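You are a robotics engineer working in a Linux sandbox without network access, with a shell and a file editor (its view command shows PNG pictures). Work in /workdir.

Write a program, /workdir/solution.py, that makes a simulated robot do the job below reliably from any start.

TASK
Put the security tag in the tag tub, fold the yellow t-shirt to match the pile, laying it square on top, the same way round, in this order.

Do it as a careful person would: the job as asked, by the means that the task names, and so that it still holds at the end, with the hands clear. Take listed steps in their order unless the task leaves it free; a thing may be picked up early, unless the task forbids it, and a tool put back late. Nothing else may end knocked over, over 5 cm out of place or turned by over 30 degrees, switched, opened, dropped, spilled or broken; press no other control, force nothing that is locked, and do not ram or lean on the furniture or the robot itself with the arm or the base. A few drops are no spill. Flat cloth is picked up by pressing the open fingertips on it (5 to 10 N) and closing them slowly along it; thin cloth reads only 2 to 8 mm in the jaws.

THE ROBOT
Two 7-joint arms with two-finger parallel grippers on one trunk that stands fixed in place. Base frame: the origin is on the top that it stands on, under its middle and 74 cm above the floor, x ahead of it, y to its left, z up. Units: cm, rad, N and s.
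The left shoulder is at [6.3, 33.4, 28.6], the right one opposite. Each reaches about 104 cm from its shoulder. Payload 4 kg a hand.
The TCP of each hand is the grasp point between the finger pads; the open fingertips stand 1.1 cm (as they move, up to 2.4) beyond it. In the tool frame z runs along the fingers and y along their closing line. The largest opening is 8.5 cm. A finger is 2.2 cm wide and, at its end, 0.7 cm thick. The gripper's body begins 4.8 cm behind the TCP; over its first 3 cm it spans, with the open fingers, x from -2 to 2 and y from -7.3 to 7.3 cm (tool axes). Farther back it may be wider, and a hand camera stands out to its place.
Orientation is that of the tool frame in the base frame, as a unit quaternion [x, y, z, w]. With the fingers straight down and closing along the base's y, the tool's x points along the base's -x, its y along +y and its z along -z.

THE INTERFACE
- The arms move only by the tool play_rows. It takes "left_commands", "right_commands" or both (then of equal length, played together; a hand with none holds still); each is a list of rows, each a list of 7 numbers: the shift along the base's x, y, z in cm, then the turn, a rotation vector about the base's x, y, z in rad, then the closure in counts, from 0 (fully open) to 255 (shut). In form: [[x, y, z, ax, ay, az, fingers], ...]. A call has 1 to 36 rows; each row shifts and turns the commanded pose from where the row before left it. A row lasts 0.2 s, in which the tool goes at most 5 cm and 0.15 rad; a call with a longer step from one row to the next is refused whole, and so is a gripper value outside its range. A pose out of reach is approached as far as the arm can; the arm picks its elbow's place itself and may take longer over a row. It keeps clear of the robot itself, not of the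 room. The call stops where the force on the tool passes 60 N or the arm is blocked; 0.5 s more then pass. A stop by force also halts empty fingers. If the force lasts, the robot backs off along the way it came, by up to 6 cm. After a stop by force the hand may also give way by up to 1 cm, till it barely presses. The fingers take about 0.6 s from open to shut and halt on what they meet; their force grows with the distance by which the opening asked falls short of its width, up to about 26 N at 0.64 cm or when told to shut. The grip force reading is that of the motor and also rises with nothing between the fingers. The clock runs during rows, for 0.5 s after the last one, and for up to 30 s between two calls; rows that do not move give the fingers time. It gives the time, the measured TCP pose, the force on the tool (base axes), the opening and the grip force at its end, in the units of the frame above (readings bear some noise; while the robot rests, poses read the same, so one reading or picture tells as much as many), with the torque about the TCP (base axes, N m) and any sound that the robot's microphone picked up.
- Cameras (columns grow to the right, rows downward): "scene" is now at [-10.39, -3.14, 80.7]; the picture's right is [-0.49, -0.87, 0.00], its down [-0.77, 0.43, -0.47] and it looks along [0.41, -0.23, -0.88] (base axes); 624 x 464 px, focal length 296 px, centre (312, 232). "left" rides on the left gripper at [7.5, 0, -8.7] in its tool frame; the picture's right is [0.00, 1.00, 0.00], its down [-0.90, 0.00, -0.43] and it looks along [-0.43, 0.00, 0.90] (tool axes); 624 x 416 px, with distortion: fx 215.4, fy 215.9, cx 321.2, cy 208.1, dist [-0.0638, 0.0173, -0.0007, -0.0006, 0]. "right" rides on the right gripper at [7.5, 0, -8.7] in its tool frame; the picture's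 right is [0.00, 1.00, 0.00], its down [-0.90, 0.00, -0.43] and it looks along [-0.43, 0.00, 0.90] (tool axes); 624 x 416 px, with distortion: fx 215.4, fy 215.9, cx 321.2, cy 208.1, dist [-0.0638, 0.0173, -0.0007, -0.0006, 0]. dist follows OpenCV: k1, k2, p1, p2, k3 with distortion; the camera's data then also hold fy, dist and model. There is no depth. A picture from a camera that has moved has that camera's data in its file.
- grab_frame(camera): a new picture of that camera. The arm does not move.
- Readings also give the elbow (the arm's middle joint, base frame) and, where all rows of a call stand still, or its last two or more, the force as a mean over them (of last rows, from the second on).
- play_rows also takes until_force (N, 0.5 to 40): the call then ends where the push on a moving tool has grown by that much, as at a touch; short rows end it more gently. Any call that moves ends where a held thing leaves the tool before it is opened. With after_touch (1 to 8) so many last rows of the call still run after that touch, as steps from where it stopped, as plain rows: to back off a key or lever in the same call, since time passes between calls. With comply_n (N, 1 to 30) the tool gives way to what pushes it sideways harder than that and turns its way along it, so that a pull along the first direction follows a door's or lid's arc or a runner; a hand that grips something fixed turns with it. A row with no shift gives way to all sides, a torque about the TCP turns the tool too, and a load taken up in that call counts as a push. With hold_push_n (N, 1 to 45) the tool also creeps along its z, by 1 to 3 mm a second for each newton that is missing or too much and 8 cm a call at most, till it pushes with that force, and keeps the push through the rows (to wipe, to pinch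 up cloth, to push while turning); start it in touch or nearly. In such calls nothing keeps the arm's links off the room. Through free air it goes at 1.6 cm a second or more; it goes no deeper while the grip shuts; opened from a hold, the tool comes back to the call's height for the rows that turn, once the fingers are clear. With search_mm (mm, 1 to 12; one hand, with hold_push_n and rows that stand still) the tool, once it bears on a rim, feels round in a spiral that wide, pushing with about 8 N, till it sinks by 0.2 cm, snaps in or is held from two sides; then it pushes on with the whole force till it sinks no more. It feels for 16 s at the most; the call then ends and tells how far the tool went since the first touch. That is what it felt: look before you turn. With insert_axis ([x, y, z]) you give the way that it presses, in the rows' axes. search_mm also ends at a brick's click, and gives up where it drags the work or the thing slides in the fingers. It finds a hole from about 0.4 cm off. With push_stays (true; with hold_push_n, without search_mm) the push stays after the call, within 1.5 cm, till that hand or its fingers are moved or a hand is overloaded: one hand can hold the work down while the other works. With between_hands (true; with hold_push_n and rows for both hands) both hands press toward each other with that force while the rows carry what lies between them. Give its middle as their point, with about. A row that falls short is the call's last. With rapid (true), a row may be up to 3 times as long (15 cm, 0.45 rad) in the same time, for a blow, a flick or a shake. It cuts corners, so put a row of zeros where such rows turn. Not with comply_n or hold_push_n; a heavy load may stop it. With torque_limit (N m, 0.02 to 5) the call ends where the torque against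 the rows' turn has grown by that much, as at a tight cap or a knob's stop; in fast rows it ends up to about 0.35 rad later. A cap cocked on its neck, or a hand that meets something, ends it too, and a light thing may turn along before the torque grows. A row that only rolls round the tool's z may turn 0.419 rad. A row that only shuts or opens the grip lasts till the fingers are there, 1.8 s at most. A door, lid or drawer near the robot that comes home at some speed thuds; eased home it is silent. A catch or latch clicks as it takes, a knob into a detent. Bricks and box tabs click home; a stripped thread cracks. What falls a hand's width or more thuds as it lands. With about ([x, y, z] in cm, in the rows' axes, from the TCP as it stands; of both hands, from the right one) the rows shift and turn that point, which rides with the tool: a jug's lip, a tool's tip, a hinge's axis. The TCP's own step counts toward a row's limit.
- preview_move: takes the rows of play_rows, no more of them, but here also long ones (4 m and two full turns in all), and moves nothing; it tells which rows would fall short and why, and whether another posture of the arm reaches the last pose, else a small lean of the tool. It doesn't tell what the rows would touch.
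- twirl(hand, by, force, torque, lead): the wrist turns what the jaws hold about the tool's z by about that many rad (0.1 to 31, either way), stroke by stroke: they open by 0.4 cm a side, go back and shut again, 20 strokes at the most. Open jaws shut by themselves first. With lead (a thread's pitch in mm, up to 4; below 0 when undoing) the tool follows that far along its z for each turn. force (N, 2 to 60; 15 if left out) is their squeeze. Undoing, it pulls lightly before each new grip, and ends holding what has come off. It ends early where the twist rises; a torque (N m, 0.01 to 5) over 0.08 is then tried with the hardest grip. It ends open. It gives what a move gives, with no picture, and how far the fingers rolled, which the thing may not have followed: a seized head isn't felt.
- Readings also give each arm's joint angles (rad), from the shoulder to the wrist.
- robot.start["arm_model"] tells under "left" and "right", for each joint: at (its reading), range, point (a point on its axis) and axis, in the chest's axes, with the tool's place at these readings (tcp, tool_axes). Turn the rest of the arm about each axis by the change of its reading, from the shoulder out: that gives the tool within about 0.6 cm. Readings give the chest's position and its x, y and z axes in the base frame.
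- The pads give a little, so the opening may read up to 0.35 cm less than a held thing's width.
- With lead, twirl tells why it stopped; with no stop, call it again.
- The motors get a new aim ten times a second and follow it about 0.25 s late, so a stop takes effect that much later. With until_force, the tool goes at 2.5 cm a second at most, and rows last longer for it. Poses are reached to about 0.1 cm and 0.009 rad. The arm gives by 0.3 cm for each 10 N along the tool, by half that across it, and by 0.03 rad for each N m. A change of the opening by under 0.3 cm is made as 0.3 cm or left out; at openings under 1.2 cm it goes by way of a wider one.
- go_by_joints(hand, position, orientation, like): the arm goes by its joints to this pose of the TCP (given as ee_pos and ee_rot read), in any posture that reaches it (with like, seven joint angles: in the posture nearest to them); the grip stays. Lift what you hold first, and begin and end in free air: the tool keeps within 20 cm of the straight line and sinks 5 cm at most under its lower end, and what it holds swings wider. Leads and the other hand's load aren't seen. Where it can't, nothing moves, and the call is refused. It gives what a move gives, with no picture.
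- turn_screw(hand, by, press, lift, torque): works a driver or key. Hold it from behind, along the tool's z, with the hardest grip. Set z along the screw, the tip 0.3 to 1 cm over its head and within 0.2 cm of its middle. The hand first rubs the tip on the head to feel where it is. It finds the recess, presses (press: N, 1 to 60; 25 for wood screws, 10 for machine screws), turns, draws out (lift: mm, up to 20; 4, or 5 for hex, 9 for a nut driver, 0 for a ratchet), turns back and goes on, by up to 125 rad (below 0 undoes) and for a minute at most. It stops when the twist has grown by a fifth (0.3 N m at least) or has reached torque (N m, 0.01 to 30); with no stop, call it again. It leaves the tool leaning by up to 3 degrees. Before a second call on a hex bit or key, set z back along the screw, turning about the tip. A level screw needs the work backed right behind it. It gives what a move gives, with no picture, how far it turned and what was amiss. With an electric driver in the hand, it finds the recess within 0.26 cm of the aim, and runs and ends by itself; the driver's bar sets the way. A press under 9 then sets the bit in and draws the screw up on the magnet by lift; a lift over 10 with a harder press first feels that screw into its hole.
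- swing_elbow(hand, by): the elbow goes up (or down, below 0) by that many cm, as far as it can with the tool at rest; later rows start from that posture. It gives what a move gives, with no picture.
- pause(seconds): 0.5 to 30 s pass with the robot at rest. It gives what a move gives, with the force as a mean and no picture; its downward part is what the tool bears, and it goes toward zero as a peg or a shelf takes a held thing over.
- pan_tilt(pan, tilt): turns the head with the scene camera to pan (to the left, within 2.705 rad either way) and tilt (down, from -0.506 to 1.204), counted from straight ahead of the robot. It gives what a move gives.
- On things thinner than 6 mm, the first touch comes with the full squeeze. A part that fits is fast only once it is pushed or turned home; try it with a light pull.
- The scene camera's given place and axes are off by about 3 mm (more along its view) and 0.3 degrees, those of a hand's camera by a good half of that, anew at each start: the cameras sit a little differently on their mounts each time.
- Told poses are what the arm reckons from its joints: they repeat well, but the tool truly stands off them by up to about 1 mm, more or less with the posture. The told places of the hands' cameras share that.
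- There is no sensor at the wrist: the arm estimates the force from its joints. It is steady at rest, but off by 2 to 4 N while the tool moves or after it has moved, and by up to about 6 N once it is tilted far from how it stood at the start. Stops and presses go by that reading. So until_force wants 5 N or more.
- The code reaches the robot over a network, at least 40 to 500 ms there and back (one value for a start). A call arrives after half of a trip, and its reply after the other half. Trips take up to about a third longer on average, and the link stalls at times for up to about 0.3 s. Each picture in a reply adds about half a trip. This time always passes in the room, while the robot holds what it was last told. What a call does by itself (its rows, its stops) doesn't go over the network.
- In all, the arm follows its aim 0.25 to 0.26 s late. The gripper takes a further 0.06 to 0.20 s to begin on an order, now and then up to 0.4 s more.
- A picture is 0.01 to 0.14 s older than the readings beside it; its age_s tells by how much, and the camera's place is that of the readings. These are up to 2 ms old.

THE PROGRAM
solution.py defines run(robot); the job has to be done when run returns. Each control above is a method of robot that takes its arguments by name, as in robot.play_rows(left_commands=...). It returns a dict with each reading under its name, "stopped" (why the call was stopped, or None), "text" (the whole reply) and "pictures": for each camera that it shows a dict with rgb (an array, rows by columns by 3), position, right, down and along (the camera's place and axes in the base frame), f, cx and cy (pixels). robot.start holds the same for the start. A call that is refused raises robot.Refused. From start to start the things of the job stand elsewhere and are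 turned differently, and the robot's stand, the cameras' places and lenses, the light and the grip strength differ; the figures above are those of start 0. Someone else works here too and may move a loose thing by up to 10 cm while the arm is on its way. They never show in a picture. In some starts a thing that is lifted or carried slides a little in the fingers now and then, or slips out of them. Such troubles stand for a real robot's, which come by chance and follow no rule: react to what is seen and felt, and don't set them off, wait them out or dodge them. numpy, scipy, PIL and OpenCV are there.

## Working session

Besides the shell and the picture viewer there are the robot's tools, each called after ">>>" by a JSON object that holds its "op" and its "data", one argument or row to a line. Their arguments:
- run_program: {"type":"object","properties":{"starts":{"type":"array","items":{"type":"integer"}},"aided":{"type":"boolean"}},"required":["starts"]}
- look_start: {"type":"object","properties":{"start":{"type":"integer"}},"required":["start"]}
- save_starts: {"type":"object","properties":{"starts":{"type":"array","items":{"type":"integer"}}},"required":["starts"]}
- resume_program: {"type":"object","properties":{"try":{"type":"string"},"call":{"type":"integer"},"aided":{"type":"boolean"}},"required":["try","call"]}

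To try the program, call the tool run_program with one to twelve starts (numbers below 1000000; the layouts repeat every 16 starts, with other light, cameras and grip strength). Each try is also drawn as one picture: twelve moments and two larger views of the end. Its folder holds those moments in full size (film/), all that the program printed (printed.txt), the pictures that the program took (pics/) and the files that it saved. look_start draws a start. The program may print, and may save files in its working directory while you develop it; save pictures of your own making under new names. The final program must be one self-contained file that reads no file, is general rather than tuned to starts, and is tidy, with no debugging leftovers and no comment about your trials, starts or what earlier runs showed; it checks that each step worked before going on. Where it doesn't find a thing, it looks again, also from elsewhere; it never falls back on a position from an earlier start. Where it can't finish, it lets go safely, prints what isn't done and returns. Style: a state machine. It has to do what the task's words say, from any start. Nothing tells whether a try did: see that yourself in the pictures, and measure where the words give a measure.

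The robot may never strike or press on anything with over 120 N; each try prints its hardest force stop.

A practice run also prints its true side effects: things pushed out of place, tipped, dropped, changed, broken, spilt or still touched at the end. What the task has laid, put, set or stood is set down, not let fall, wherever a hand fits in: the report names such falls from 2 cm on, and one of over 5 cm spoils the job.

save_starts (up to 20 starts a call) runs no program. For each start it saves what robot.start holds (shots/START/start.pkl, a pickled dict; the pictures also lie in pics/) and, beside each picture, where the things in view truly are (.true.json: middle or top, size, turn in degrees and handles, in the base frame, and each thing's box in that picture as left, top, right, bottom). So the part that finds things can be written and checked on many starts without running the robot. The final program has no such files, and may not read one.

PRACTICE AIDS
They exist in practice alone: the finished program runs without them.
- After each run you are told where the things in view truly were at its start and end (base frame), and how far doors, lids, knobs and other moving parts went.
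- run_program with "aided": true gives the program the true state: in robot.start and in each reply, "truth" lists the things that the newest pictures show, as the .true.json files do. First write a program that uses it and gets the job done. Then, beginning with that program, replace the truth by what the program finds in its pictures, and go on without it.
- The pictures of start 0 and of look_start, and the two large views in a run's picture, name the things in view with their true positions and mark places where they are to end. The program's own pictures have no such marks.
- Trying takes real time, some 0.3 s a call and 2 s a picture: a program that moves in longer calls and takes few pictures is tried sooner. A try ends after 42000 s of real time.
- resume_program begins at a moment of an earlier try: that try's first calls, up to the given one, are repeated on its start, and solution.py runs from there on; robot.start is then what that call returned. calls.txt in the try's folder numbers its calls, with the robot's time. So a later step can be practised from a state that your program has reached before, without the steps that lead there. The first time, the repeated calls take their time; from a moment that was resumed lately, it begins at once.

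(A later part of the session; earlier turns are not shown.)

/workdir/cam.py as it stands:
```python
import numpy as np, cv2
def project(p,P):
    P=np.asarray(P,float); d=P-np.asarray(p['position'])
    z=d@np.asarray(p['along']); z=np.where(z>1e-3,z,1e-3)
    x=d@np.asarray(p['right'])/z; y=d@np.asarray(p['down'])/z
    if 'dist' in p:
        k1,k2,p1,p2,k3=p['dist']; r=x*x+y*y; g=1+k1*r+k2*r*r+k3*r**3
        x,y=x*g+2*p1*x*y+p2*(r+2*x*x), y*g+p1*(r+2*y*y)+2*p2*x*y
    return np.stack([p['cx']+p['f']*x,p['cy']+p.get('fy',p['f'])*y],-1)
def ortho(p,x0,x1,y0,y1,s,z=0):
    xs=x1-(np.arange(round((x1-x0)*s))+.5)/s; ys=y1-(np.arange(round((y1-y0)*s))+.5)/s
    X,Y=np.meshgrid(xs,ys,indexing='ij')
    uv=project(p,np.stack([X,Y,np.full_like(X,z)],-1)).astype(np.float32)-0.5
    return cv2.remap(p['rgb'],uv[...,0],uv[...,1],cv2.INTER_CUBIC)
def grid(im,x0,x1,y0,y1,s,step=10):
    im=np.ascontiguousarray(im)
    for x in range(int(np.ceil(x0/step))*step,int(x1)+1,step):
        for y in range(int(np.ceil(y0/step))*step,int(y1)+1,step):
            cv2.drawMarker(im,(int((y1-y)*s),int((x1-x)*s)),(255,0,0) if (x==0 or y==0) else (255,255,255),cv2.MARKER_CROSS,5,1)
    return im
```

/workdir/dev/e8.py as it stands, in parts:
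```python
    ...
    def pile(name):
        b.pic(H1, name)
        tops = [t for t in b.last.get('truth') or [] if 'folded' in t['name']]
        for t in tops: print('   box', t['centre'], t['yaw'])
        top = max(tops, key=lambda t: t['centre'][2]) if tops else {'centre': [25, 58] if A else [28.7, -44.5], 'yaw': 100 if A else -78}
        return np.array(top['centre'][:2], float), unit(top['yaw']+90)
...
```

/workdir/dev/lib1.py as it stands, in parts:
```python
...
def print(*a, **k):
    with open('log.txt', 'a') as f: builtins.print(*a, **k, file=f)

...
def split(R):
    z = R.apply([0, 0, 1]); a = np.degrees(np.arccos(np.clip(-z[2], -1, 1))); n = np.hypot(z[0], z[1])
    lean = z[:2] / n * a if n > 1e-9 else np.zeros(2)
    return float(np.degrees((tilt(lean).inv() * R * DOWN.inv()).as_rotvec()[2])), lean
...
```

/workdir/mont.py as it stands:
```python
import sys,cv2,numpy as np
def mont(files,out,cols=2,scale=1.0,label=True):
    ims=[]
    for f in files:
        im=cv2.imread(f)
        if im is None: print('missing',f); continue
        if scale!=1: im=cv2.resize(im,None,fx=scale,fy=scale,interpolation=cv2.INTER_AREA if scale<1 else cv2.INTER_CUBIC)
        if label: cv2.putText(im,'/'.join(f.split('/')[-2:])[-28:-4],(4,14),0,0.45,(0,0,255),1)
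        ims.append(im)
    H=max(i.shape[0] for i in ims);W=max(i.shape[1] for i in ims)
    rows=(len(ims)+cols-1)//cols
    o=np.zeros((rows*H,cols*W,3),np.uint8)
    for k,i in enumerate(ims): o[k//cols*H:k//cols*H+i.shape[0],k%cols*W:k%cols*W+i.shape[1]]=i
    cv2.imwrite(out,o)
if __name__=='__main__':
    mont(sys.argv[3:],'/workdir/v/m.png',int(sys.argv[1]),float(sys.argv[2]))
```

View /workdir/v/m.png

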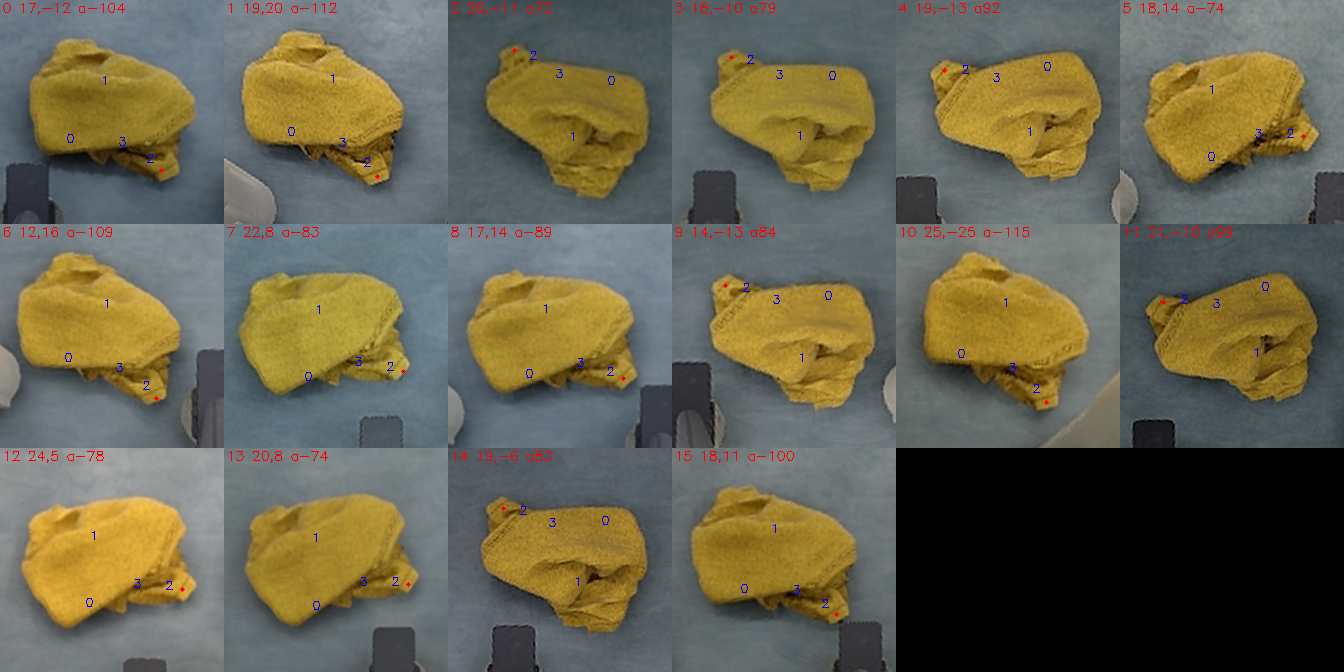

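```bash
cd /workdir; python3 mont.py 4 0.52 $(for s in 1 4 6 13; do for n in tag tub pile shirt; do echo runs/006_start$s/$n.png; done; done); python3 - <<'E'
import json,glob
for k in range(16):
    out=[]
    for f in sorted(glob.glob(f'shots/{k}/pics/*.true.json')):
        for t in json.load(open(f))['things']:
            if 'security' in t['name']: out.append((f.split('_')[-1][:5],t['centre'],t['yaw'],t.get('size')))
    print(k,out[:1],[o[0] for o in out])
print(json.load(open('shots/0/pics/000_scene.true.json')))
E
```

```text
0 [('left.', [39.6, -46.8, 1.1], 13.0, [5.6, 2.2, 2.1])] ['left.', 'right', 'scene']
1 [('left.', [22.1, -16.5, 1.1], 68.0, [5.6, 2.2, 2.1])] ['left.', 'right', 'scene']
2 [('left.', [2.0, 23.0, 1.1], -79.0, [5.6, 2.2, 2.1])] ['left.', 'right', 'scene']
3 [('left.', [4.7, 13.1, 1.1], -14.0, [5.6, 2.2, 2.1])] ['left.', 'right', 'scene']
4 [('left.', [0.9, 10.7, 1.1], 146.0, [5.6, 2.2, 2.1])] ['left.', 'right', 'scene']
5 [('left.', [26.2, -15.5, 1.1], 156.0, [5.6, 2.2, 2.1])] ['left.', 'right', 'scene']
6 [('left.', [26.7, -7.2, 1.1], -71.0, [5.6, 2.2, 2.1])] ['left.', 'right', 'scene']
7 [('left.', [30.9, -24.5, 1.1], 162.0, [5.6, 2.2, 2.1])] ['left.', 'right', 'scene']
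8 [('left.', [34.2, -12.5, 1.1], 76.0, [5.6, 2.2, 2.1])] ['left.', 'right', 'scene']
9 [('left.', [4.2, 21.3, 1.1], -131.0, [5.6, 2.2, 2.1])] ['left.', 'right', 'scene']
10 [('left.', [36.3, -48.3, 1.1], -69.0, [5.6, 2.2, 2.1])] ['left.', 'right', 'scene']
11 [('left.', [3.1, 19.9, 1.1], -150.0, [5.6, 2.2, 2.1])] ['left.', 'right', 'scene']
12 [('left.', [33.0, -29.1, 1.1], 70.0, [5.6, 2.2, 2.1])] ['left.', 'right', 'scene']
13 [('left.', [31.8, -20.4, 1.1], -60.0, [5.6, 2.2, 2.1])] ['left.', 'right', 'scene']
14 [('left.', [12.3, 15.7, 1.1], 179.0, [5.6, 2.2, 2.1])] ['left.', 'right', 'scene']
15 [('left.', [39.4, -14.6, 1.1], -66.0, [5.6, 2.2, 2.1])] ['left.', 'right', 'scene']
{'time_s': 0.0, 'things': [{'name': 'security tag', 'centre': [39.6, -46.8, 1.1], 'size': [5.6, 2.2, 2.1], 'yaw': 13.0, 'tilt': 0, 'foot_top_z': [0.0, 2.1], 'box': [347, 167, 362, 181]}, {'name': 'tag tub', 'top': [27.6, -39.1, 0.4], 'size': [10.4, 10.4], 'yaw': 2.0}, {'name': 'yellow t-shirt', 'centre': [16.6, -12.3, 2.8], 'corners': [[27.8, -5.4, 0.4], [12.4, -1.1, 1.7], [8.0, -20.8, 1.5], [18.1, -22.1, 4.3]], 'top_z': 7.9, 'own_corners': [[12.3, -5.8, 0.2], [20.6, -10.8, 0.1], [9.4, -17.2, 0.1], [11.8, -13.2, 3.6]], 'lies_open': 0.22, 'neck': [12.6, -14.2, 2.9], 'box': [250, 248, 339, 312]}, {'name': 'tag tub', 'centre': [27.6, -39.1, 2.5], 'size': [11.0, 11.0, 5.0], 'yaw': 2.0, 'tilt': 0, 'foot_top_z': [0.0, 5.0], 'box': [332, 183, 380, 229]}]}
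```

View /workdir/v/m.png

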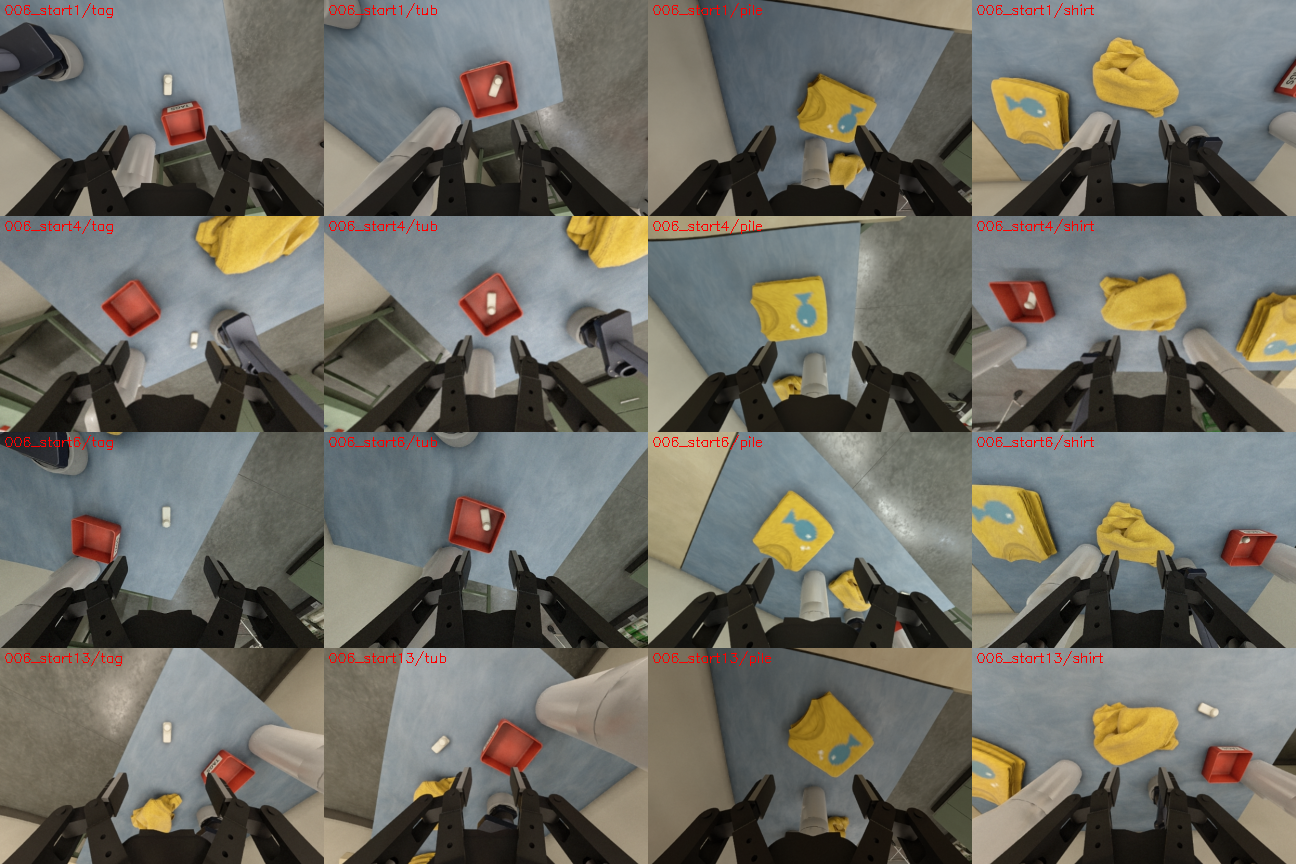

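```bash
cd /workdir; python3 - <<'E'
import pickle,json,glob,numpy as np,cv2,os
from cam import *
np.set_printoptions(precision=2,suppress=True,linewidth=200)
S={}
def samp(p,P):
    uv=project(p,P).astype(int); H,W=p['rgb'].shape[:2]
    if not(3<uv[0]<W-3 and 3<uv[1]<H-3): return None
    return np.median(p['rgb'][uv[1]-1:uv[1]+2,uv[0]-1:uv[0]+2].reshape(-1,3),0)
for d in sorted(os.listdir('shots'),key=int):
    s=pickle.load(open(f'shots/{d}/start.pkl','rb'))
    for cam,p in s['pictures'].items():
        T=json.load(open(f'shots/{d}/pics/000_{cam}.true.json'))['things']
        for t in T:
            if 'centre' not in t: continue
            c=np.array(t['centre']); n=t['name']
            if n=='tag tub': c[2]=4
            v=samp(p,c)
            if v is not None: S.setdefault(n,[]).append(v)
        v=samp(p,[36,0 if cam=='scene' else s[cam+'_ee_pos'][1],0])
        if v is not None and cam=='scene': S.setdefault('table',[]).append(v)
for n,v in S.items():
    v=np.array(v); print(n,len(v),'R',np.percentile(v[:,0],[0,10,50,90,100]),'G/R',np.percentile(v[:,1]/v[:,0],[0,10,50,90,100]),'B/R',np.percentile(v[:,2]/v[:,0],[0,10,50,90,100]))
for f in glob.glob('runs/006_*/pile.pkl')+glob.glob('runs/012_*/pile.pkl'):
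    p=pickle.load(open(f,'rb')); sg=np.sign(p['position'][1])
    v=[samp(p,[25,sg*y,0]) for y in (75,85,95)]
    print(f,[ (np.round(x[1:]/x[0],2).tolist(),int(x[0])) for x in v if x is not None])
E
```

```text
security tag 106 R [145.  182.  209.  243.5 255. ] G/R [0.87 0.94 0.98 1.01 1.1 ] B/R [0.72 0.82 0.87 0.94 1.07]
yellow t-shirt 78 R [134.  153.  176.  214.5 255. ] G/R [0.75 0.78 0.81 0.85 0.9 ] B/R [0.22 0.24 0.28 0.34 0.4 ]
tag tub 64 R [111.  121.3 150.  184.5 220. ] G/R [0.32 0.37 0.44 0.5  0.53] B/R [0.22 0.28 0.35 0.43 0.45]
table 49 R [ 68.   84.  114.  138.2 156. ] G/R [1.01 1.05 1.09 1.14 1.22] B/R [1.01 1.03 1.13 1.22 1.31]
folded yellow t-shirt 9 R [172.  174.4 199.  217.4 243. ] G/R [0.79 0.79 0.8  0.86 0.98] B/R [0.2  0.21 0.22 0.46 0.92]
runs/006_start2/pile.pkl [([0.92, 0.74], 112), ([0.93, 0.74], 136)]
runs/006_start1/pile.pkl [([1.09, 1.17], 106)]
runs/006_start10/pile.pkl [([0.82, 0.64], 33), ([0.87, 0.64], 55), ([0.9, 0.57], 21)]
runs/006_start4/pile.pkl [([1.14, 1.17], 110)]
runs/006_start6/pile.pkl [([1.14, 1.21], 120)]
runs/006_start13/pile.pkl [([1.04, 1.05], 101), ([0.88, 0.67], 147)]
runs/012_start14/pile.pkl [([0.92, 0.79], 71), ([0.88, 0.67], 149), ([0.88, 0.66], 137)]
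runs/012_start110/pile.pkl [([0.99, 0.82], 82), ([0.9, 0.71], 155), ([0.89, 0.68], 142)]
runs/012_start142/pile.pkl [([1.04, 1.09], 68), ([0.9, 0.72], 128), ([0.9, 0.72], 125)]
runs/012_start30/pile.pkl [([0.96, 0.74], 89), ([0.93, 0.73], 136), ([0.94, 0.72], 125)]
runs/012_start172/pile.pkl [([0.9, 0.69], 99), ([0.92, 0.72], 170), ([0.9, 0.7], 156)]
runs/012_start108/pile.pkl [([1.06, 0.87], 70), ([0.95, 0.74], 174), ([0.94, 0.71], 165)]
runs/012_start156/pile.pkl [([0.95, 0.71], 79), ([0.94, 0.74], 166), ([0.93, 0.71], 161)]
runs/012_start62/pile.pkl [([0.92, 0.7], 99), ([0.85, 0.65], 199), ([0.84, 0.65], 187)]
runs/012_start12/pile.pkl [([0.91, 0.6], 43), ([0.94, 0.75], 155), ([0.94, 0.73], 146)]
runs/012_start28/pile.pkl [([0.9, 0.73], 144), ([0.89, 0.71], 157), ([0.88, 0.69], 147)]
runs/012_start190/pile.pkl [([0.94, 0.71], 77), ([0.96, 0.76], 139), ([0.95, 0.75], 127)]
runs/012_start60/pile.pkl [([0.86, 0.72], 64), ([0.91, 0.72], 170), ([0.88, 0.69], 156)]
```

```bash
cd /workdir; ls; ls dev runs; cat dev/lib1.py
```

```text
cam.py
crop.py
dev
mk.sh
mont.py
ov.py
pics
runs
shots
solution.py
start0
v
dev:
e1.py
e2.py
e3.py
e4.py
e5.py
e6.py
e7.py
e8.py
e9.py
lib0.py
lib1.py
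mock.py

runs:
002_start14
003_start14
004_start14
005_start14
006_start1
006_start10
006_start13
006_start2
006_start4
006_start6
008_start110
008_start126
008_start14
008_start142
008_start158
008_start174
008_start190
008_start30
008_start46
008_start62
008_start78
008_start94
010_start109
010_start125
010_start126
010_start13
010_start14
010_start45
010_start46
010_start61
010_start62
010_start77
010_start78
010_start94
012_start108
012_start110
012_start12
012_start14
012_start142
012_start156
012_start172
012_start190
012_start28
012_start30
012_start60
012_start62
013_start14
import numpy as np, cv2, time, pickle, json, builtins
from scipy.spatial.transform import Rotation as Rot
def print(*a, **k):
    with open('log.txt', 'a') as f: builtins.print(*a, **k, file=f)

HANDS = ('left', 'right')
SIDE = {'left': 1, 'right': -1}
OTHER = {'left': 'right', 'right': 'left'}
DOWN = Rot.from_quat([0, 1, 0, 0])
SHOULDER = {'left': np.array([6.0, 33.0, 28.6]), 'right': np.array([6.0, -33.0, 28.6])}
TIP = 2.4
WRIST = 30.95 + TIP
def wrap(a): return (a + 180.0) % 360.0 - 180.0
def unit(deg): return np.array([np.cos(np.radians(deg)), np.sin(np.radians(deg))])
def azim(v): return float(np.degrees(np.arctan2(v[1], v[0])))
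def norm(v): return np.linalg.norm(v, axis=-1)
def tilt(lean): return Rot.from_rotvec(np.radians([lean[1], -lean[0], 0]))
def orient(yaw, lean=(0, 0)): return tilt(lean) * Rot.from_euler('z', yaw, degrees=True) * DOWN
def axis_of(lean):
    lean = np.radians(lean); a = norm(lean)[..., None]
    return np.concatenate([lean*np.sinc(a/np.pi), -np.cos(a)], -1)
def split(R):
    z = R.apply([0, 0, 1]); a = np.degrees(np.arccos(np.clip(-z[2], -1, 1))); n = np.hypot(z[0], z[1])
    lean = z[:2] / n * a if n > 1e-9 else np.zeros(2)
    return float(np.degrees((tilt(lean).inv() * R * DOWN.inv()).as_rotvec()[2])), lean
def wrist(p, lean): return np.asarray(p[:3], float) - WRIST*axis_of(np.asarray(lean, float))
def neutral(h, p, lean=(0, 0)): return azim(wrist(p, lean)[:2] - SHOULDER[h][:2]) + 180.0
def count(width): return int(np.clip(np.interp(width, [0, 2.7, 4.5, 5.2, 8.5], [228, 172, 120, 100, 0]), 0, 255))
def shortening(width): return float(np.interp(width, [0, 2, 3.5, 5.2, 7, 8.5], [0, 0.02, 0.1, 0.3, 0.75, 1.3]))
GRID = np.array([(a, b) for a in range(-72, 73, 2) for b in range(-72, 73, 2) if a*a+b*b <= 72*72], float)
def aim(h, p, wish=(0, 0), along=None):
    wish = np.asarray(wish, float); p = np.asarray(p[:3], float)
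    L = np.vstack([wish, GRID]) if along is None else np.vstack([wish, np.outer(np.arange(-60, 61), unit(along))])
    ax = axis_of(L); w = p - WRIST*ax; span = norm(w - SHOULDER[h])
    bad = np.maximum(26.5 - span, 0) + np.maximum(span - 70, 0)
    for back, r in ((6, 4), (12, 6), (20, 6), (27, 5), (WRIST, 5.5)):
        q = p - back*ax
        bad += np.maximum(r + 6 - norm(q[:, :2]), 0)
        bad += np.maximum(r + 7.5 - norm(q[:, :2] - SHOULDER[OTHER[h]][:2]), 0)
        bad += np.maximum(r + 6 - norm(q - np.c_[np.tile(SHOULDER[h][:2], (len(q), 1)), np.minimum(q[:, 2], 33)]), 0)
    d = w[:, :2] - SHOULDER[h][:2]; t = np.clip(-(d@SHOULDER[h][:2])/np.maximum((d*d).sum(1), 1e-6), 0, 1)
    bad += np.maximum(11 - norm(SHOULDER[h][:2] + t[:, None]*d), 0) + 20*((w[:, 0] < 6) & (w[:, 1]*SIDE[h] < 0))
    return L[np.argmin(norm(L - wish) + 40*bad)]

class W:
    def __init__(s, p=None, yaw=None, lean=None, g=None, z=None, d=None, fix=False):
        s.p, s.yaw, s.lean, s.g, s.z, s.d, s.fix = p, yaw, lean, g, z, d, fix

class Bot:
    def __init__(s, robot):
        s.r = robot; s.last = dict(robot.start); s.cmd = {}; s.wish = {}; s.n = 0
        for h in HANDS:
            g = 255 if s.last[h+'_finger_force'] > 15 else count(s.last[h+'_grip_width'])
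            s.cmd[h] = np.array([*s.measured(h), g]); s.wish[h] = s.cmd[h][4:6].copy()
        s.show(robot.start)
    def note(s, rep, what=''):
        s.last = {**s.last, **rep}
        if rep.get('stopped'): print('STOPPED', what, rep['stopped'][:150])
        return rep
    def pos(s, h): return s.cmd[h][:3].copy()
    def force(s, h): return np.array(s.last[h+'_force'], float)
    def width(s, h): return s.last[h+'_grip_width']
    def measured(s, h):
        yaw, lean = split(Rot.from_quat(s.last[h+'_ee_rot'])); p = np.array(s.last[h+'_ee_pos']) + TIP*axis_of(lean)
        q7 = np.degrees(s.last[h+'_joint angles'][6])
        guess = neutral(h, p, lean) + (-q7 if h == 'left' else q7)
        return np.array([*p, guess + wrap(yaw - guess), *lean])
    def best_yaw(s, h, p, yaw):
        n = neutral(h, p, aim(h, p)); return n + wrap(2*(yaw - n))/2
    def targets(s, h, pts):
        out = [s.cmd[h].copy()]
        for w in pts:
            t = out[-1].copy()
            if w.p is not None: t[:len(w.p)] = w.p
            if w.d is not None: t[:3] += w.d
            if w.z is not None: t[2] = w.z
            if w.lean is not None: t[4:6] = s.wish[h] = np.array(w.lean, float)
            if not w.fix: t[4:6] = aim(h, t, s.wish[h])
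            if w.yaw is not None: n = neutral(h, t, t[4:6]); t[3] = n + wrap(w.yaw - n)
            if w.g is not None: t[6] = w.g
            out.append(t)
        return out
    def path(s, left=None, right=None, v=4.5, w=0.14, n=1, **kw):
        T = {h: s.targets(h, p if isinstance(p, list) else [p]) for h, p in (('left', left), ('right', right)) if p is not None}
        m = max(len(t) for t in T.values()) - 1
        for t in T.values(): t += [t[-1]]*(m+1-len(t))
        ns = [n]*m if np.isscalar(n) else list(n)
        vs = [v]*m if np.isscalar(v) else list(v)
        for t in T.values():
            for i in range(m):
                d = t[i+1]-t[i]
                ns[i] = max(ns[i], int(np.ceil(norm(d[:3])/vs[i] - 1e-6)), int(np.ceil(np.radians(norm(d[3:6]))*1.03/w - 1e-6)))
        while True:
            S = {h: [t[0]] + [t[i] + (t[i+1]-t[i])*(k+1)/ns[i] for i in range(m) for k in range(ns[i])] for h, t in T.items()}
            rows = {}
            for h, X in S.items():
                Rs = [orient(x[3], x[4:6]) for x in X]; Ps = [x[:3] - TIP*axis_of(x[4:6]) for x in X]
                rows[h] = [[*map(float, Ps[k+1]-Ps[k]), *map(float, (Rs[k+1]*Rs[k].inv()).as_rotvec()), int(round(X[k+1][6]))] for k in range(len(X)-1)]
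            bad = {int(np.searchsorted(np.cumsum(ns), k, side='right')) for r in rows.values() for k, x in enumerate(r) if norm(x[3:6]) > 0.149 or norm(x[:3]) > 4.95}
            if not bad: break
            for i in bad: ns[i] += 1
        for i in range(0, sum(ns), 36):
            t = time.time(); j = min(i+36, sum(ns))
            rep = s.note(s.r.play_rows(**{h+'_commands': r[i:j] for h, r in rows.items()}, **kw)); s.n += 1
            txt = []; s.err = 0
            for h in rows:
                c = S[h][j].copy(); me = s.measured(h); err = norm(c[:3]-me[:3]); s.err = max(s.err, err)
                if rep.get('stopped') or 'hold_push_n' in kw or (err > 0.4 and norm(s.force(h)) < 4) or err > 1.5: c[:6] = me
                s.cmd[h] = c
                txt.append(f'{h[0]} {np.round(me[:3], 1).tolist()} {np.round(me[3:6]).tolist()} F{rep[h+"_force"]} w{rep[h+"_grip_width"]}' + (f' ERR{err:.1f}' if err > 0.6 else ''))
            print(f'#{s.n} t={rep["t"]} rows={j-i} real={time.time()-t:.0f}', *txt)
            if s.err > 1 or rep.get('stopped'): print('TEXT', str(rep.get('text'))[:500].replace('\n', ' | '))
            s.show(rep)
            if rep.get('stopped'): break
        return rep
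    def go(s, h, *pts, **kw):
        return s.path(**{h: list(pts)}, **kw)
    def show(s, rep):
        for th in rep.get('truth') or []:
            if 'own_corners' in th:
                if th['own_corners'] != getattr(s, 'sh', {}).get('own_corners'):
                    print('     hem', th['own_corners'][:2], 'slv', th['own_corners'][2:], 'neck', th['neck'], 'top', th['top_z'], 'open', th['lies_open'])
                s.sh = th; s.c = np.array(th['own_corners']+[th['neck']])
    def pic(s, cam, name=None):
        rep = s.note(s.r.grab_frame(camera=cam)); s.n += 1
        p = rep['pictures'][cam]
        print(f'#{s.n} pic {cam} {name}'); s.show(rep)
        if name: pickle.dump({**p, 'truth': rep.get('truth')}, open(name+'.pkl', 'wb')); cv2.imwrite(name+'.png', p['rgb'][:, :, ::-1])
        return p
    def head(s, pan, tilt):
        s.n += 1
        return s.note(s.r.pan_tilt(pan=pan, tilt=tilt))
    def pause(s, t):
        s.n += 1
        rep = s.note(s.r.pause(seconds=t)); s.show(rep)
        return rep

def variant(robot):
    return int(np.argmin(np.abs(np.array(FS)-robot.start['pictures']['scene']['f'])))
def project(p,P):
    P=np.asarray(P,float); d=P-np.asarray(p['position'])
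    z=d@np.asarray(p['along']); z=np.where(z>1e-3,z,1e-3)
    x=d@np.asarray(p['right'])/z; y=d@np.asarray(p['down'])/z
    if 'dist' in p:
        k1,k2,p1,p2,k3=p['dist']; r=x*x+y*y; g=1+k1*r+k2*r*r+k3*r**3
        x,y=x*g+2*p1*x*y+p2*(r+2*x*x), y*g+p1*(r+2*y*y)+2*p2*x*y
    return np.stack([p['cx']+p['f']*x,p['cy']+p.get('fy',p['f'])*y],-1)
def yellow_pts(p, c, r, z=0.5):
    g = np.arange(-r, r+.01, .25); X, Y = np.meshgrid(g, g); k = X*X+Y*Y <= r*r
    P = np.stack([X[k]+c[0], Y[k]+c[1], np.full(k.sum(), z)], 1)
    uv = np.round(project(p, P)-.5).astype(int); H, Wd = p['rgb'].shape[:2]
    ok = (uv[:,0]>=0)&(uv[:,0]<Wd)&(uv[:,1]>=0)&(uv[:,1]<H); P, uv = P[ok], uv[ok]
    c3 = cv2.GaussianBlur(p['rgb'], (3,3), 0.7)[uv[:,1], uv[:,0]].astype(float)
    return P[(c3[:,2] < 0.55*c3[:,0]) & (c3[:,1] > 0.55*c3[:,0])][:, :2]
def inward(p, c, default):
    Q = yellow_pts(p, c, 5.0)
    return default if len(Q) < 10 else azim(Q.mean(0)-np.asarray(c)[:2])

def pinch(b, spots, width=5.0, press=0.05, via=8):
    A, B = {}, {}
    for h, sp in spots.items():
        xy, yaw = sp[:2]
        lean = aim(h, (*xy, 0), sp[2] if len(sp) > 2 else (0, 0), along=yaw)
        ax = axis_of(lean); rise = 1.1*norm(ax[:2])
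        at = lambda w, dz: np.array([*xy, rise+dz]) + ax*shortening(w)
        A[h] = [W(at(width, via), yaw=yaw, lean=lean, g=count(width), fix=True), W(at(width, 1.2), fix=True)]
        B[h] = [W(at(width, -press), fix=True)] + [W(at(w, -press)+(*(0.06*(-1)**i*unit(yaw)), 0), g=count(w) if w > 0 else 255, fix=True) for i, w in enumerate(np.linspace(width, 0, 6)[1:])] + [W(d=(0,0,0.12), fix=True)]
    b.path(**A)
    b.path(**B, n=[2,1,1,1,1,1,2])
    return all(b.width(h) > 0.1 for h in spots)
def let_go(b, dirs, up=7, sweep=2.5):
    b.path(**{h: [W(g=count(2.2), d=(*(0.4*d), 0), fix=True), W(d=(*(sweep*d), 0.5), fix=True), W(d=(*(1.0*d), up))] for h, d in dirs.items()}, n=[3,2,2])
def arc(P, Q, height, lean=None, zend=1.0, base=(0, 0)):
    z0 = P[2]; P = np.array(P[:2]); Q = np.array(Q[:2]); out = []
    for f, hh in ((0.12,0.55),(0.35,0.92),(0.6,0.95),(0.85,0.55),(1,0)):
        out.append(W((*(P+(Q-P)*f), z0+(zend-z0)*f+height*hh), lean=None if lean is None else np.array(lean)*f+base))
    return out
def things(robot):
    return {t['name']+('_top' if 'top' in t else ''): t for t in robot.start['truth']}
```

```bash
cd /workdir; cat dev/e8.py; cat mk.sh
```

```text
FS = [313.5,249.3,265.7,238.1,298.4,321.9, 309.3,273.5,233.0,253.4,293.7,277.7]
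# starts 12,28,60,108,156,172, 14,30,62,110,142,190
def run(robot):
    k = variant(robot); b = Bot(robot); A = k < 6; k %= 6; print('variant', A, k)
    T = things(robot); sg = 1 if A else -1
    yc = 12 if A else -7
    H1, H2 = ('left', 'right') if A else ('right', 'left')
    tag, tub = T['security tag'], T['tag tub_top']
    PARK = {'left': (38, yc+38, 24), 'right': (38, yc-38, 24)}
    def park(): b.path(**{h: W(PARK[h], yaw=180, lean=(0,0)) for h in HANDS})
    p = tag['centre'][:2]; h = H2
    b.path(**{H1: W((26, 58, 34) if A else (30,-45,34), yaw=180)})
    b.go(h, W((*p, 18), yaw=b.best_yaw(h, (*p, 2), tag['yaw']), g=count(5.5)))
    b.go(h, W(z=0.3, lean=aim(h, (*p, 0.3), along=tag['yaw']), fix=True), W(g=255, fix=True), n=[1,4])
    p = tub['top'][:2]
    b.go(h, W(z=14), W((*p, 14), lean=(0,0), yaw=b.best_yaw(h, (*p, 2), tub['yaw'])), W(z=1.2), W(g=count(4.2)), W(z=20), n=[1,1,1,3,1])
    def pile(name):
        b.pic(H1, name)
        tops = [t for t in b.last.get('truth') or [] if 'folded' in t['name']]
        for t in tops: print('   box', t['centre'], t['yaw'])
        top = max(tops, key=lambda t: t['centre'][2]) if tops else {'centre': [25, 58] if A else [28.7, -44.5], 'yaw': 100 if A else -78}
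        return np.array(top['centre'][:2], float), unit(top['yaw']+90)
    def push(h, Pc, d, dist):
        p0 = Pc-d*15.5; yaw = b.best_yaw(h, (*p0, 0), azim(d))
        b.go(h, W((*p0, 20), yaw=yaw, lean=d*18, g=count(7.5)), W(z=0.1))
        b.go(h, W(d=(*(d*(dist+3)), 0)), v=1.5)
        b.go(h, W(d=(*(-d*3), 0)), W(z=22), W((*(Pc+d*dist), 34), yaw=180, lean=(0,0)))
    Pc, c = pile('pile')
    if A and k in (1, 4):
        push(H1, Pc, -c, 5); Pc, c = pile('pile2')
    b.head(0.1 if A else -0.1, 1.15)
    own = np.array(T['yellow t-shirt']['own_corners'])[:, :2]; a = azim(own[2]-own[0])
    p1, inw = own[2]+2.43*unit(a-12.4), a+156.8
    yaw = b.best_yaw(H1, (*p1, 0), inw); yawA = 270 if abs(wrap(yaw-inw)) < 90 else 90
    if not A: yawA += 180
    b.path(**{H1: W((*p1, 18), yaw=yaw), H2: W(PARK[H2], yaw=180+sg*50)})
    if not pinch(b, {H1: (p1, yaw)}): print('MISS'); return
    xh = 29
    b.go(H1, W((p1[0]+3, p1[1]+2, 22)), W((xh,yc-sg*15,49.5), yaw=yawA, lean=(0,0)), W(), n=[5,7,5])
    print('azimuth', azim(b.c[3]-b.c[0]))
    b.go(H1, W((xh,yc-sg*15,44)), W((xh,yc-sg*7,39.5)), W((xh,yc+sg*3,33.5)), W((xh,yc+sg*15,22.5)), v=3.5)
    p = b.pic('scene', 'a0')
    q = b.c[3][:2]; d = inward(p, q, 90*sg); print('inward', d)
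    if not pinch(b, {H2: (q+1.3*unit(d), d+180)}): print('MISS'); return
    X = (lambda x: x+5) if A else (lambda x: 56.5-x)
    dz = 6.5; half = 20.0
    b.path(**{H1: [W((32,yc+sg*17,31)), W((X(42),yc+sg*half,33.5)), W()], H2: [W((30,yc-sg*16,20), lean=(0,0)), W((X(42),yc-sg*half,33.5+dz), yaw=180+90*sg), W()]}, v=4, n=[1,1,3])
    lay = [(41,27.5,20,1),(36,23,20,1),(27,18.5,20,1),(20,13,19,.8),(17,6.5,16,.4),(16,1.5,14,0)]
    b.path(**{H1: [W((X(x),yc+sg*y,z)) for x,z,y,f in lay], H2: [W((X(x),yc-sg*y,z+dz*f)) for x,z,y,f in lay]}, v=3.5)
    b.path(**{h: [W(g=count(3), d=(0,0,0.6)), W(d=(0,0,10)), W((36,yc+SIDE[h]*32,22))] for h in HANDS}, n=[3,1,1])
    b.pic('scene', 'a2')
    e = sorted(b.c[:2, :2], key=lambda q: q[1]); R, L = e
    print('hem', L, R, norm(L-R))
    if norm(L-R) < 22: return
    u = (L-R)/norm(L-R); v = np.array([-u[1], u[0]])*sg
    if not pinch(b, {'left': (L-1.5*u+1.0*v, azim(u)), 'right': (R+1.5*u+1.0*v, azim(u)+180)}): print('MISS'); return
    half = (norm(L-R)-3)/2+0.3
    def both(pts, **kw):
        return b.path(**{h: [W((X(q[0]), yc+SIDE[h]*(q[2] if len(q) > 2 else half), q[1]), yaw=180-90*SIDE[h], lean=(0,0)) for q in pts] for h in HANDS}, **kw)
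    flat = not A and k == 4; gamma = k == 3
    if not A and not flat: X = lambda x: 61.5-x
    both([(29,12),(27,32),(30,44),(43,44),(43,44)], v=4, n=[1,1,1,1,3])
    b.pic('scene', 'a3')
    land = [(43,43),(37,40),(30,36.5),(22,31.5)]
    if flat: both(land+[(16,24),(9,15),(4,7),(3,0.8)], v=3.5)
    elif gamma: both(land+[(17,24),(14,18.5),(17,15),(24,10),(30,4),(32,1.0)], v=3.5)
    else: both(land+[(18,25),(15,18,12),(20,9,12),(16,1.5,12)], v=3.5)
    let_go(b, {h: np.array([sg*(1. if gamma else -1.), 0]) for h in HANDS}, sweep=1.5)
    park()
    p = b.pic('scene', 'a5')
    v = np.array([sg, 0.]); u = np.array([0, 1.])
    def outline(p):
        Q = yellow_pts(p, (X(26), yc), 26); Q = Q[np.abs(Q[:, 1]-yc) < 24]
        return Q@v, Q@u
    s, t = outline(p)
    top = np.percentile(s[np.abs(t-yc) < 8], 99.8)
    band = np.abs(top-s-17) < 1; uc = (t[band].min()+t[band].max())/2
    print('collar', top, 'centre', uc, 'body', t[band].max()-t[band].min())
    F = lambda U, D: v*(top-D)+u*(uc+U)
    def edge(p, sd, d0, d1):
        s, t = outline(p); m = (top-s > d0) & (top-s < d1); U = (t[m]-uc)*sd; e = U > U.max()-0.5
        return U.max(), float(np.mean(top-s[m][e]))
    def fold_pair(p, d0, d1, uf, width=5.0, lean=35):
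        E = {h: edge(p, SIDE[h], d0, d1) for h in HANDS}; print('edges', E)
        pinch(b, {h: (F(SIDE[h]*(E[h][0]-1.0), E[h][1]), 180) for h in HANDS}, width=width)
        for h in HANDS:
            sd = SIDE[h]; Ug = E[h][0]-1.0
            kw = {h: arc(b.pos(h), F(sd*(2*uf-Ug), E[h][1]), 0.8*(Ug-uf), lean=sd*u*lean)}
            if h == 'left': kw['right'] = [W(lean=u*f*lean) for f in (.3, .6, .9)]
            b.path(**kw, v=3)
            let_go(b, {h: -sd*u}, sweep=1.5)
            b.go(h, W(PARK[h], lean=(0,0)))
    uf = [9.4, 9.0, 9.4, 9.2, 9.2, 9.2][k]
    if gamma:
        fold_pair(p, 19, 21, uf-0.3); p = b.pic('scene', 'a6')
    if k == 5:
        fold_pair(p, 15, 17, uf-0.3, width=4.0); p = b.pic('scene', 'a6')
    fold_pair(p, 3, 13, uf, width=4.0 if k % 2 else 5.0)
    p = b.pic('scene', 'a7')
    if flat:
        fold_pair(p, 31, 33, uf-0.3, width=4.0); p = b.pic('scene', 'a6')
    far = H2; near = H1; yaw = 180+90*sg
    leans = lambda: {far: SIDE[far]*-u*34, near: SIDE[near]*-u*10}
    def two(points, width=5.0):
        b.path(**{h: W((*(points[h]+SIDE[h]*u*3), 14), yaw=yaw, lean=leans()[h], fix=True) for h in HANDS})
        return pinch(b, {h: (points[h], yaw, leans()[h]) for h in HANDS}, width=width)
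    t3 = gamma or (not A and k == 4)
    if not A and k == 4:
        s, t = outline(p); end = top-s[np.abs(t-uc) < 7].min()
        two({h: F(SIDE[h]*6.5, end-1.2) for h in HANDS})
        D = 2*(end-2.0-22.3)
        b.path(**{h: arc(b.pos(h), b.pos(h)[:2]+D*v, 0.38*D, zend=2, lean=v*35, base=leans()[h]) for h in HANDS}, v=3)
        let_go(b, {h: v for h in HANDS}, sweep=1.5)
        park(); p = b.pic('scene', 'a8')
    s, t = outline(p); ug = [6.5, 5.8, 7.2, 6.8, 6.5, 6.5][k]
    if t3:
        end = top-s[np.abs(t-uc) < 7].min(); band = np.abs(top-s-(end-4)) < 1
    else:
        band = np.abs(top-s-8) < 1
    um = (t[band].min()+t[band].max())/2-uc; print('strip', t[band].max()-t[band].min(), um)
    pts = {}
    for h in HANDS:
        m = np.abs(t-uc-um-SIDE[h]*ug) < 0.8
        pts[h] = F(um+SIDE[h]*ug, top-s[m].min()-1.5) if t3 else F(um+SIDE[h]*ug, top-s[m].max()+1.5)
    two(pts, 5.5)
    on_table = False
    if on_table: Pc, c = np.array([30., yc-6]), unit(180)
    z0 = 0 if on_table else 6.3
    n = np.array([-c[1], c[0]]); n *= np.sign(n[1])
    def carry(path, **kw):
        out = {h: [] for h in HANDS}
        for mid, z, nn, *lead in path:
            for h in HANDS:
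                wish = -SIDE[h]*nn*(34 if h == far else 10)+(lead[0] if lead else 0)
                out[h].append(W((*(mid+SIDE[h]*(ug+0.2)*nn), z), yaw=yaw+wrap(azim(nn)-90), lean=wish))
        return b.path(**out, **kw)
    m0 = (b.pos('left')+b.pos('right'))[:2]/2
    if t3:
        carry([(m0+v*3, 9, u), (m0+v*10, 20, u), (m0+v*12, 30, u)], v=4)
        b.pic('scene', 'a9')
        carry([(Pc+c*14, z0+24, n)]*2, v=4, n=[1,3])
        carry([(Pc+c*s_, z0+h_, n, c*l) for s_, h_, l in ((13,22,0),(9,19.5,0),(3,15.5,8),(-4,8.5,18),(-8,3.5,28),(-9.3,1.5,30))], v=3)
        let_go(b, {h: -c for h in HANDS}, sweep=1.5)
    else:
        carry([(m0-v*2, 8, u), (m0-v*8, 20, u), (m0-v*12, 34, u), (m0-v*12, 47, u), (m0-v*12, 47, u)], v=4, n=[1,1,1,1,3])
        b.pic('scene', 'a9')
        carry([((Pc+c*9+m0-v*12)/2+(4,0), 48, u)]+[(Pc+c*9, z0+41, n)]*2, v=4, n=[1,1,4])
        carry([(Pc+c*s_, z0+h_, n) for s_, h_ in ((5,38.2),(0,34.5),(-6,29),(-11,24),(-12,22.5))], v=3)
        b.pic('scene', 'a10')
        carry([(Pc+c*s_, z0+h_, n, -c*l) for s_, h_, l in ((-8,20,0),(-2,16,6),(4,10,16),(8,4,26),(9.3,1.8,30))], v=3)
        let_go(b, {h: c for h in HANDS}, sweep=1.5)
    b.path(**{near: [W(d=(0,0,8)), W((*(Pc+(6*0,0)), 32), yaw=180, lean=(0,0))], far: [W(d=(*(SIDE[far]*n*12),8)), W(PARK[far], yaw=180, lean=(0,0))]})
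    b.pic(near, 'b0')
    if not on_table and k in (0, 1, 4):
        b.pic('scene', 'b1')
        push(near, Pc, c*sg, 7); pile('b2')
#!/bin/bash
cat dev/lib1.py dev/$1.py > solution.py
```

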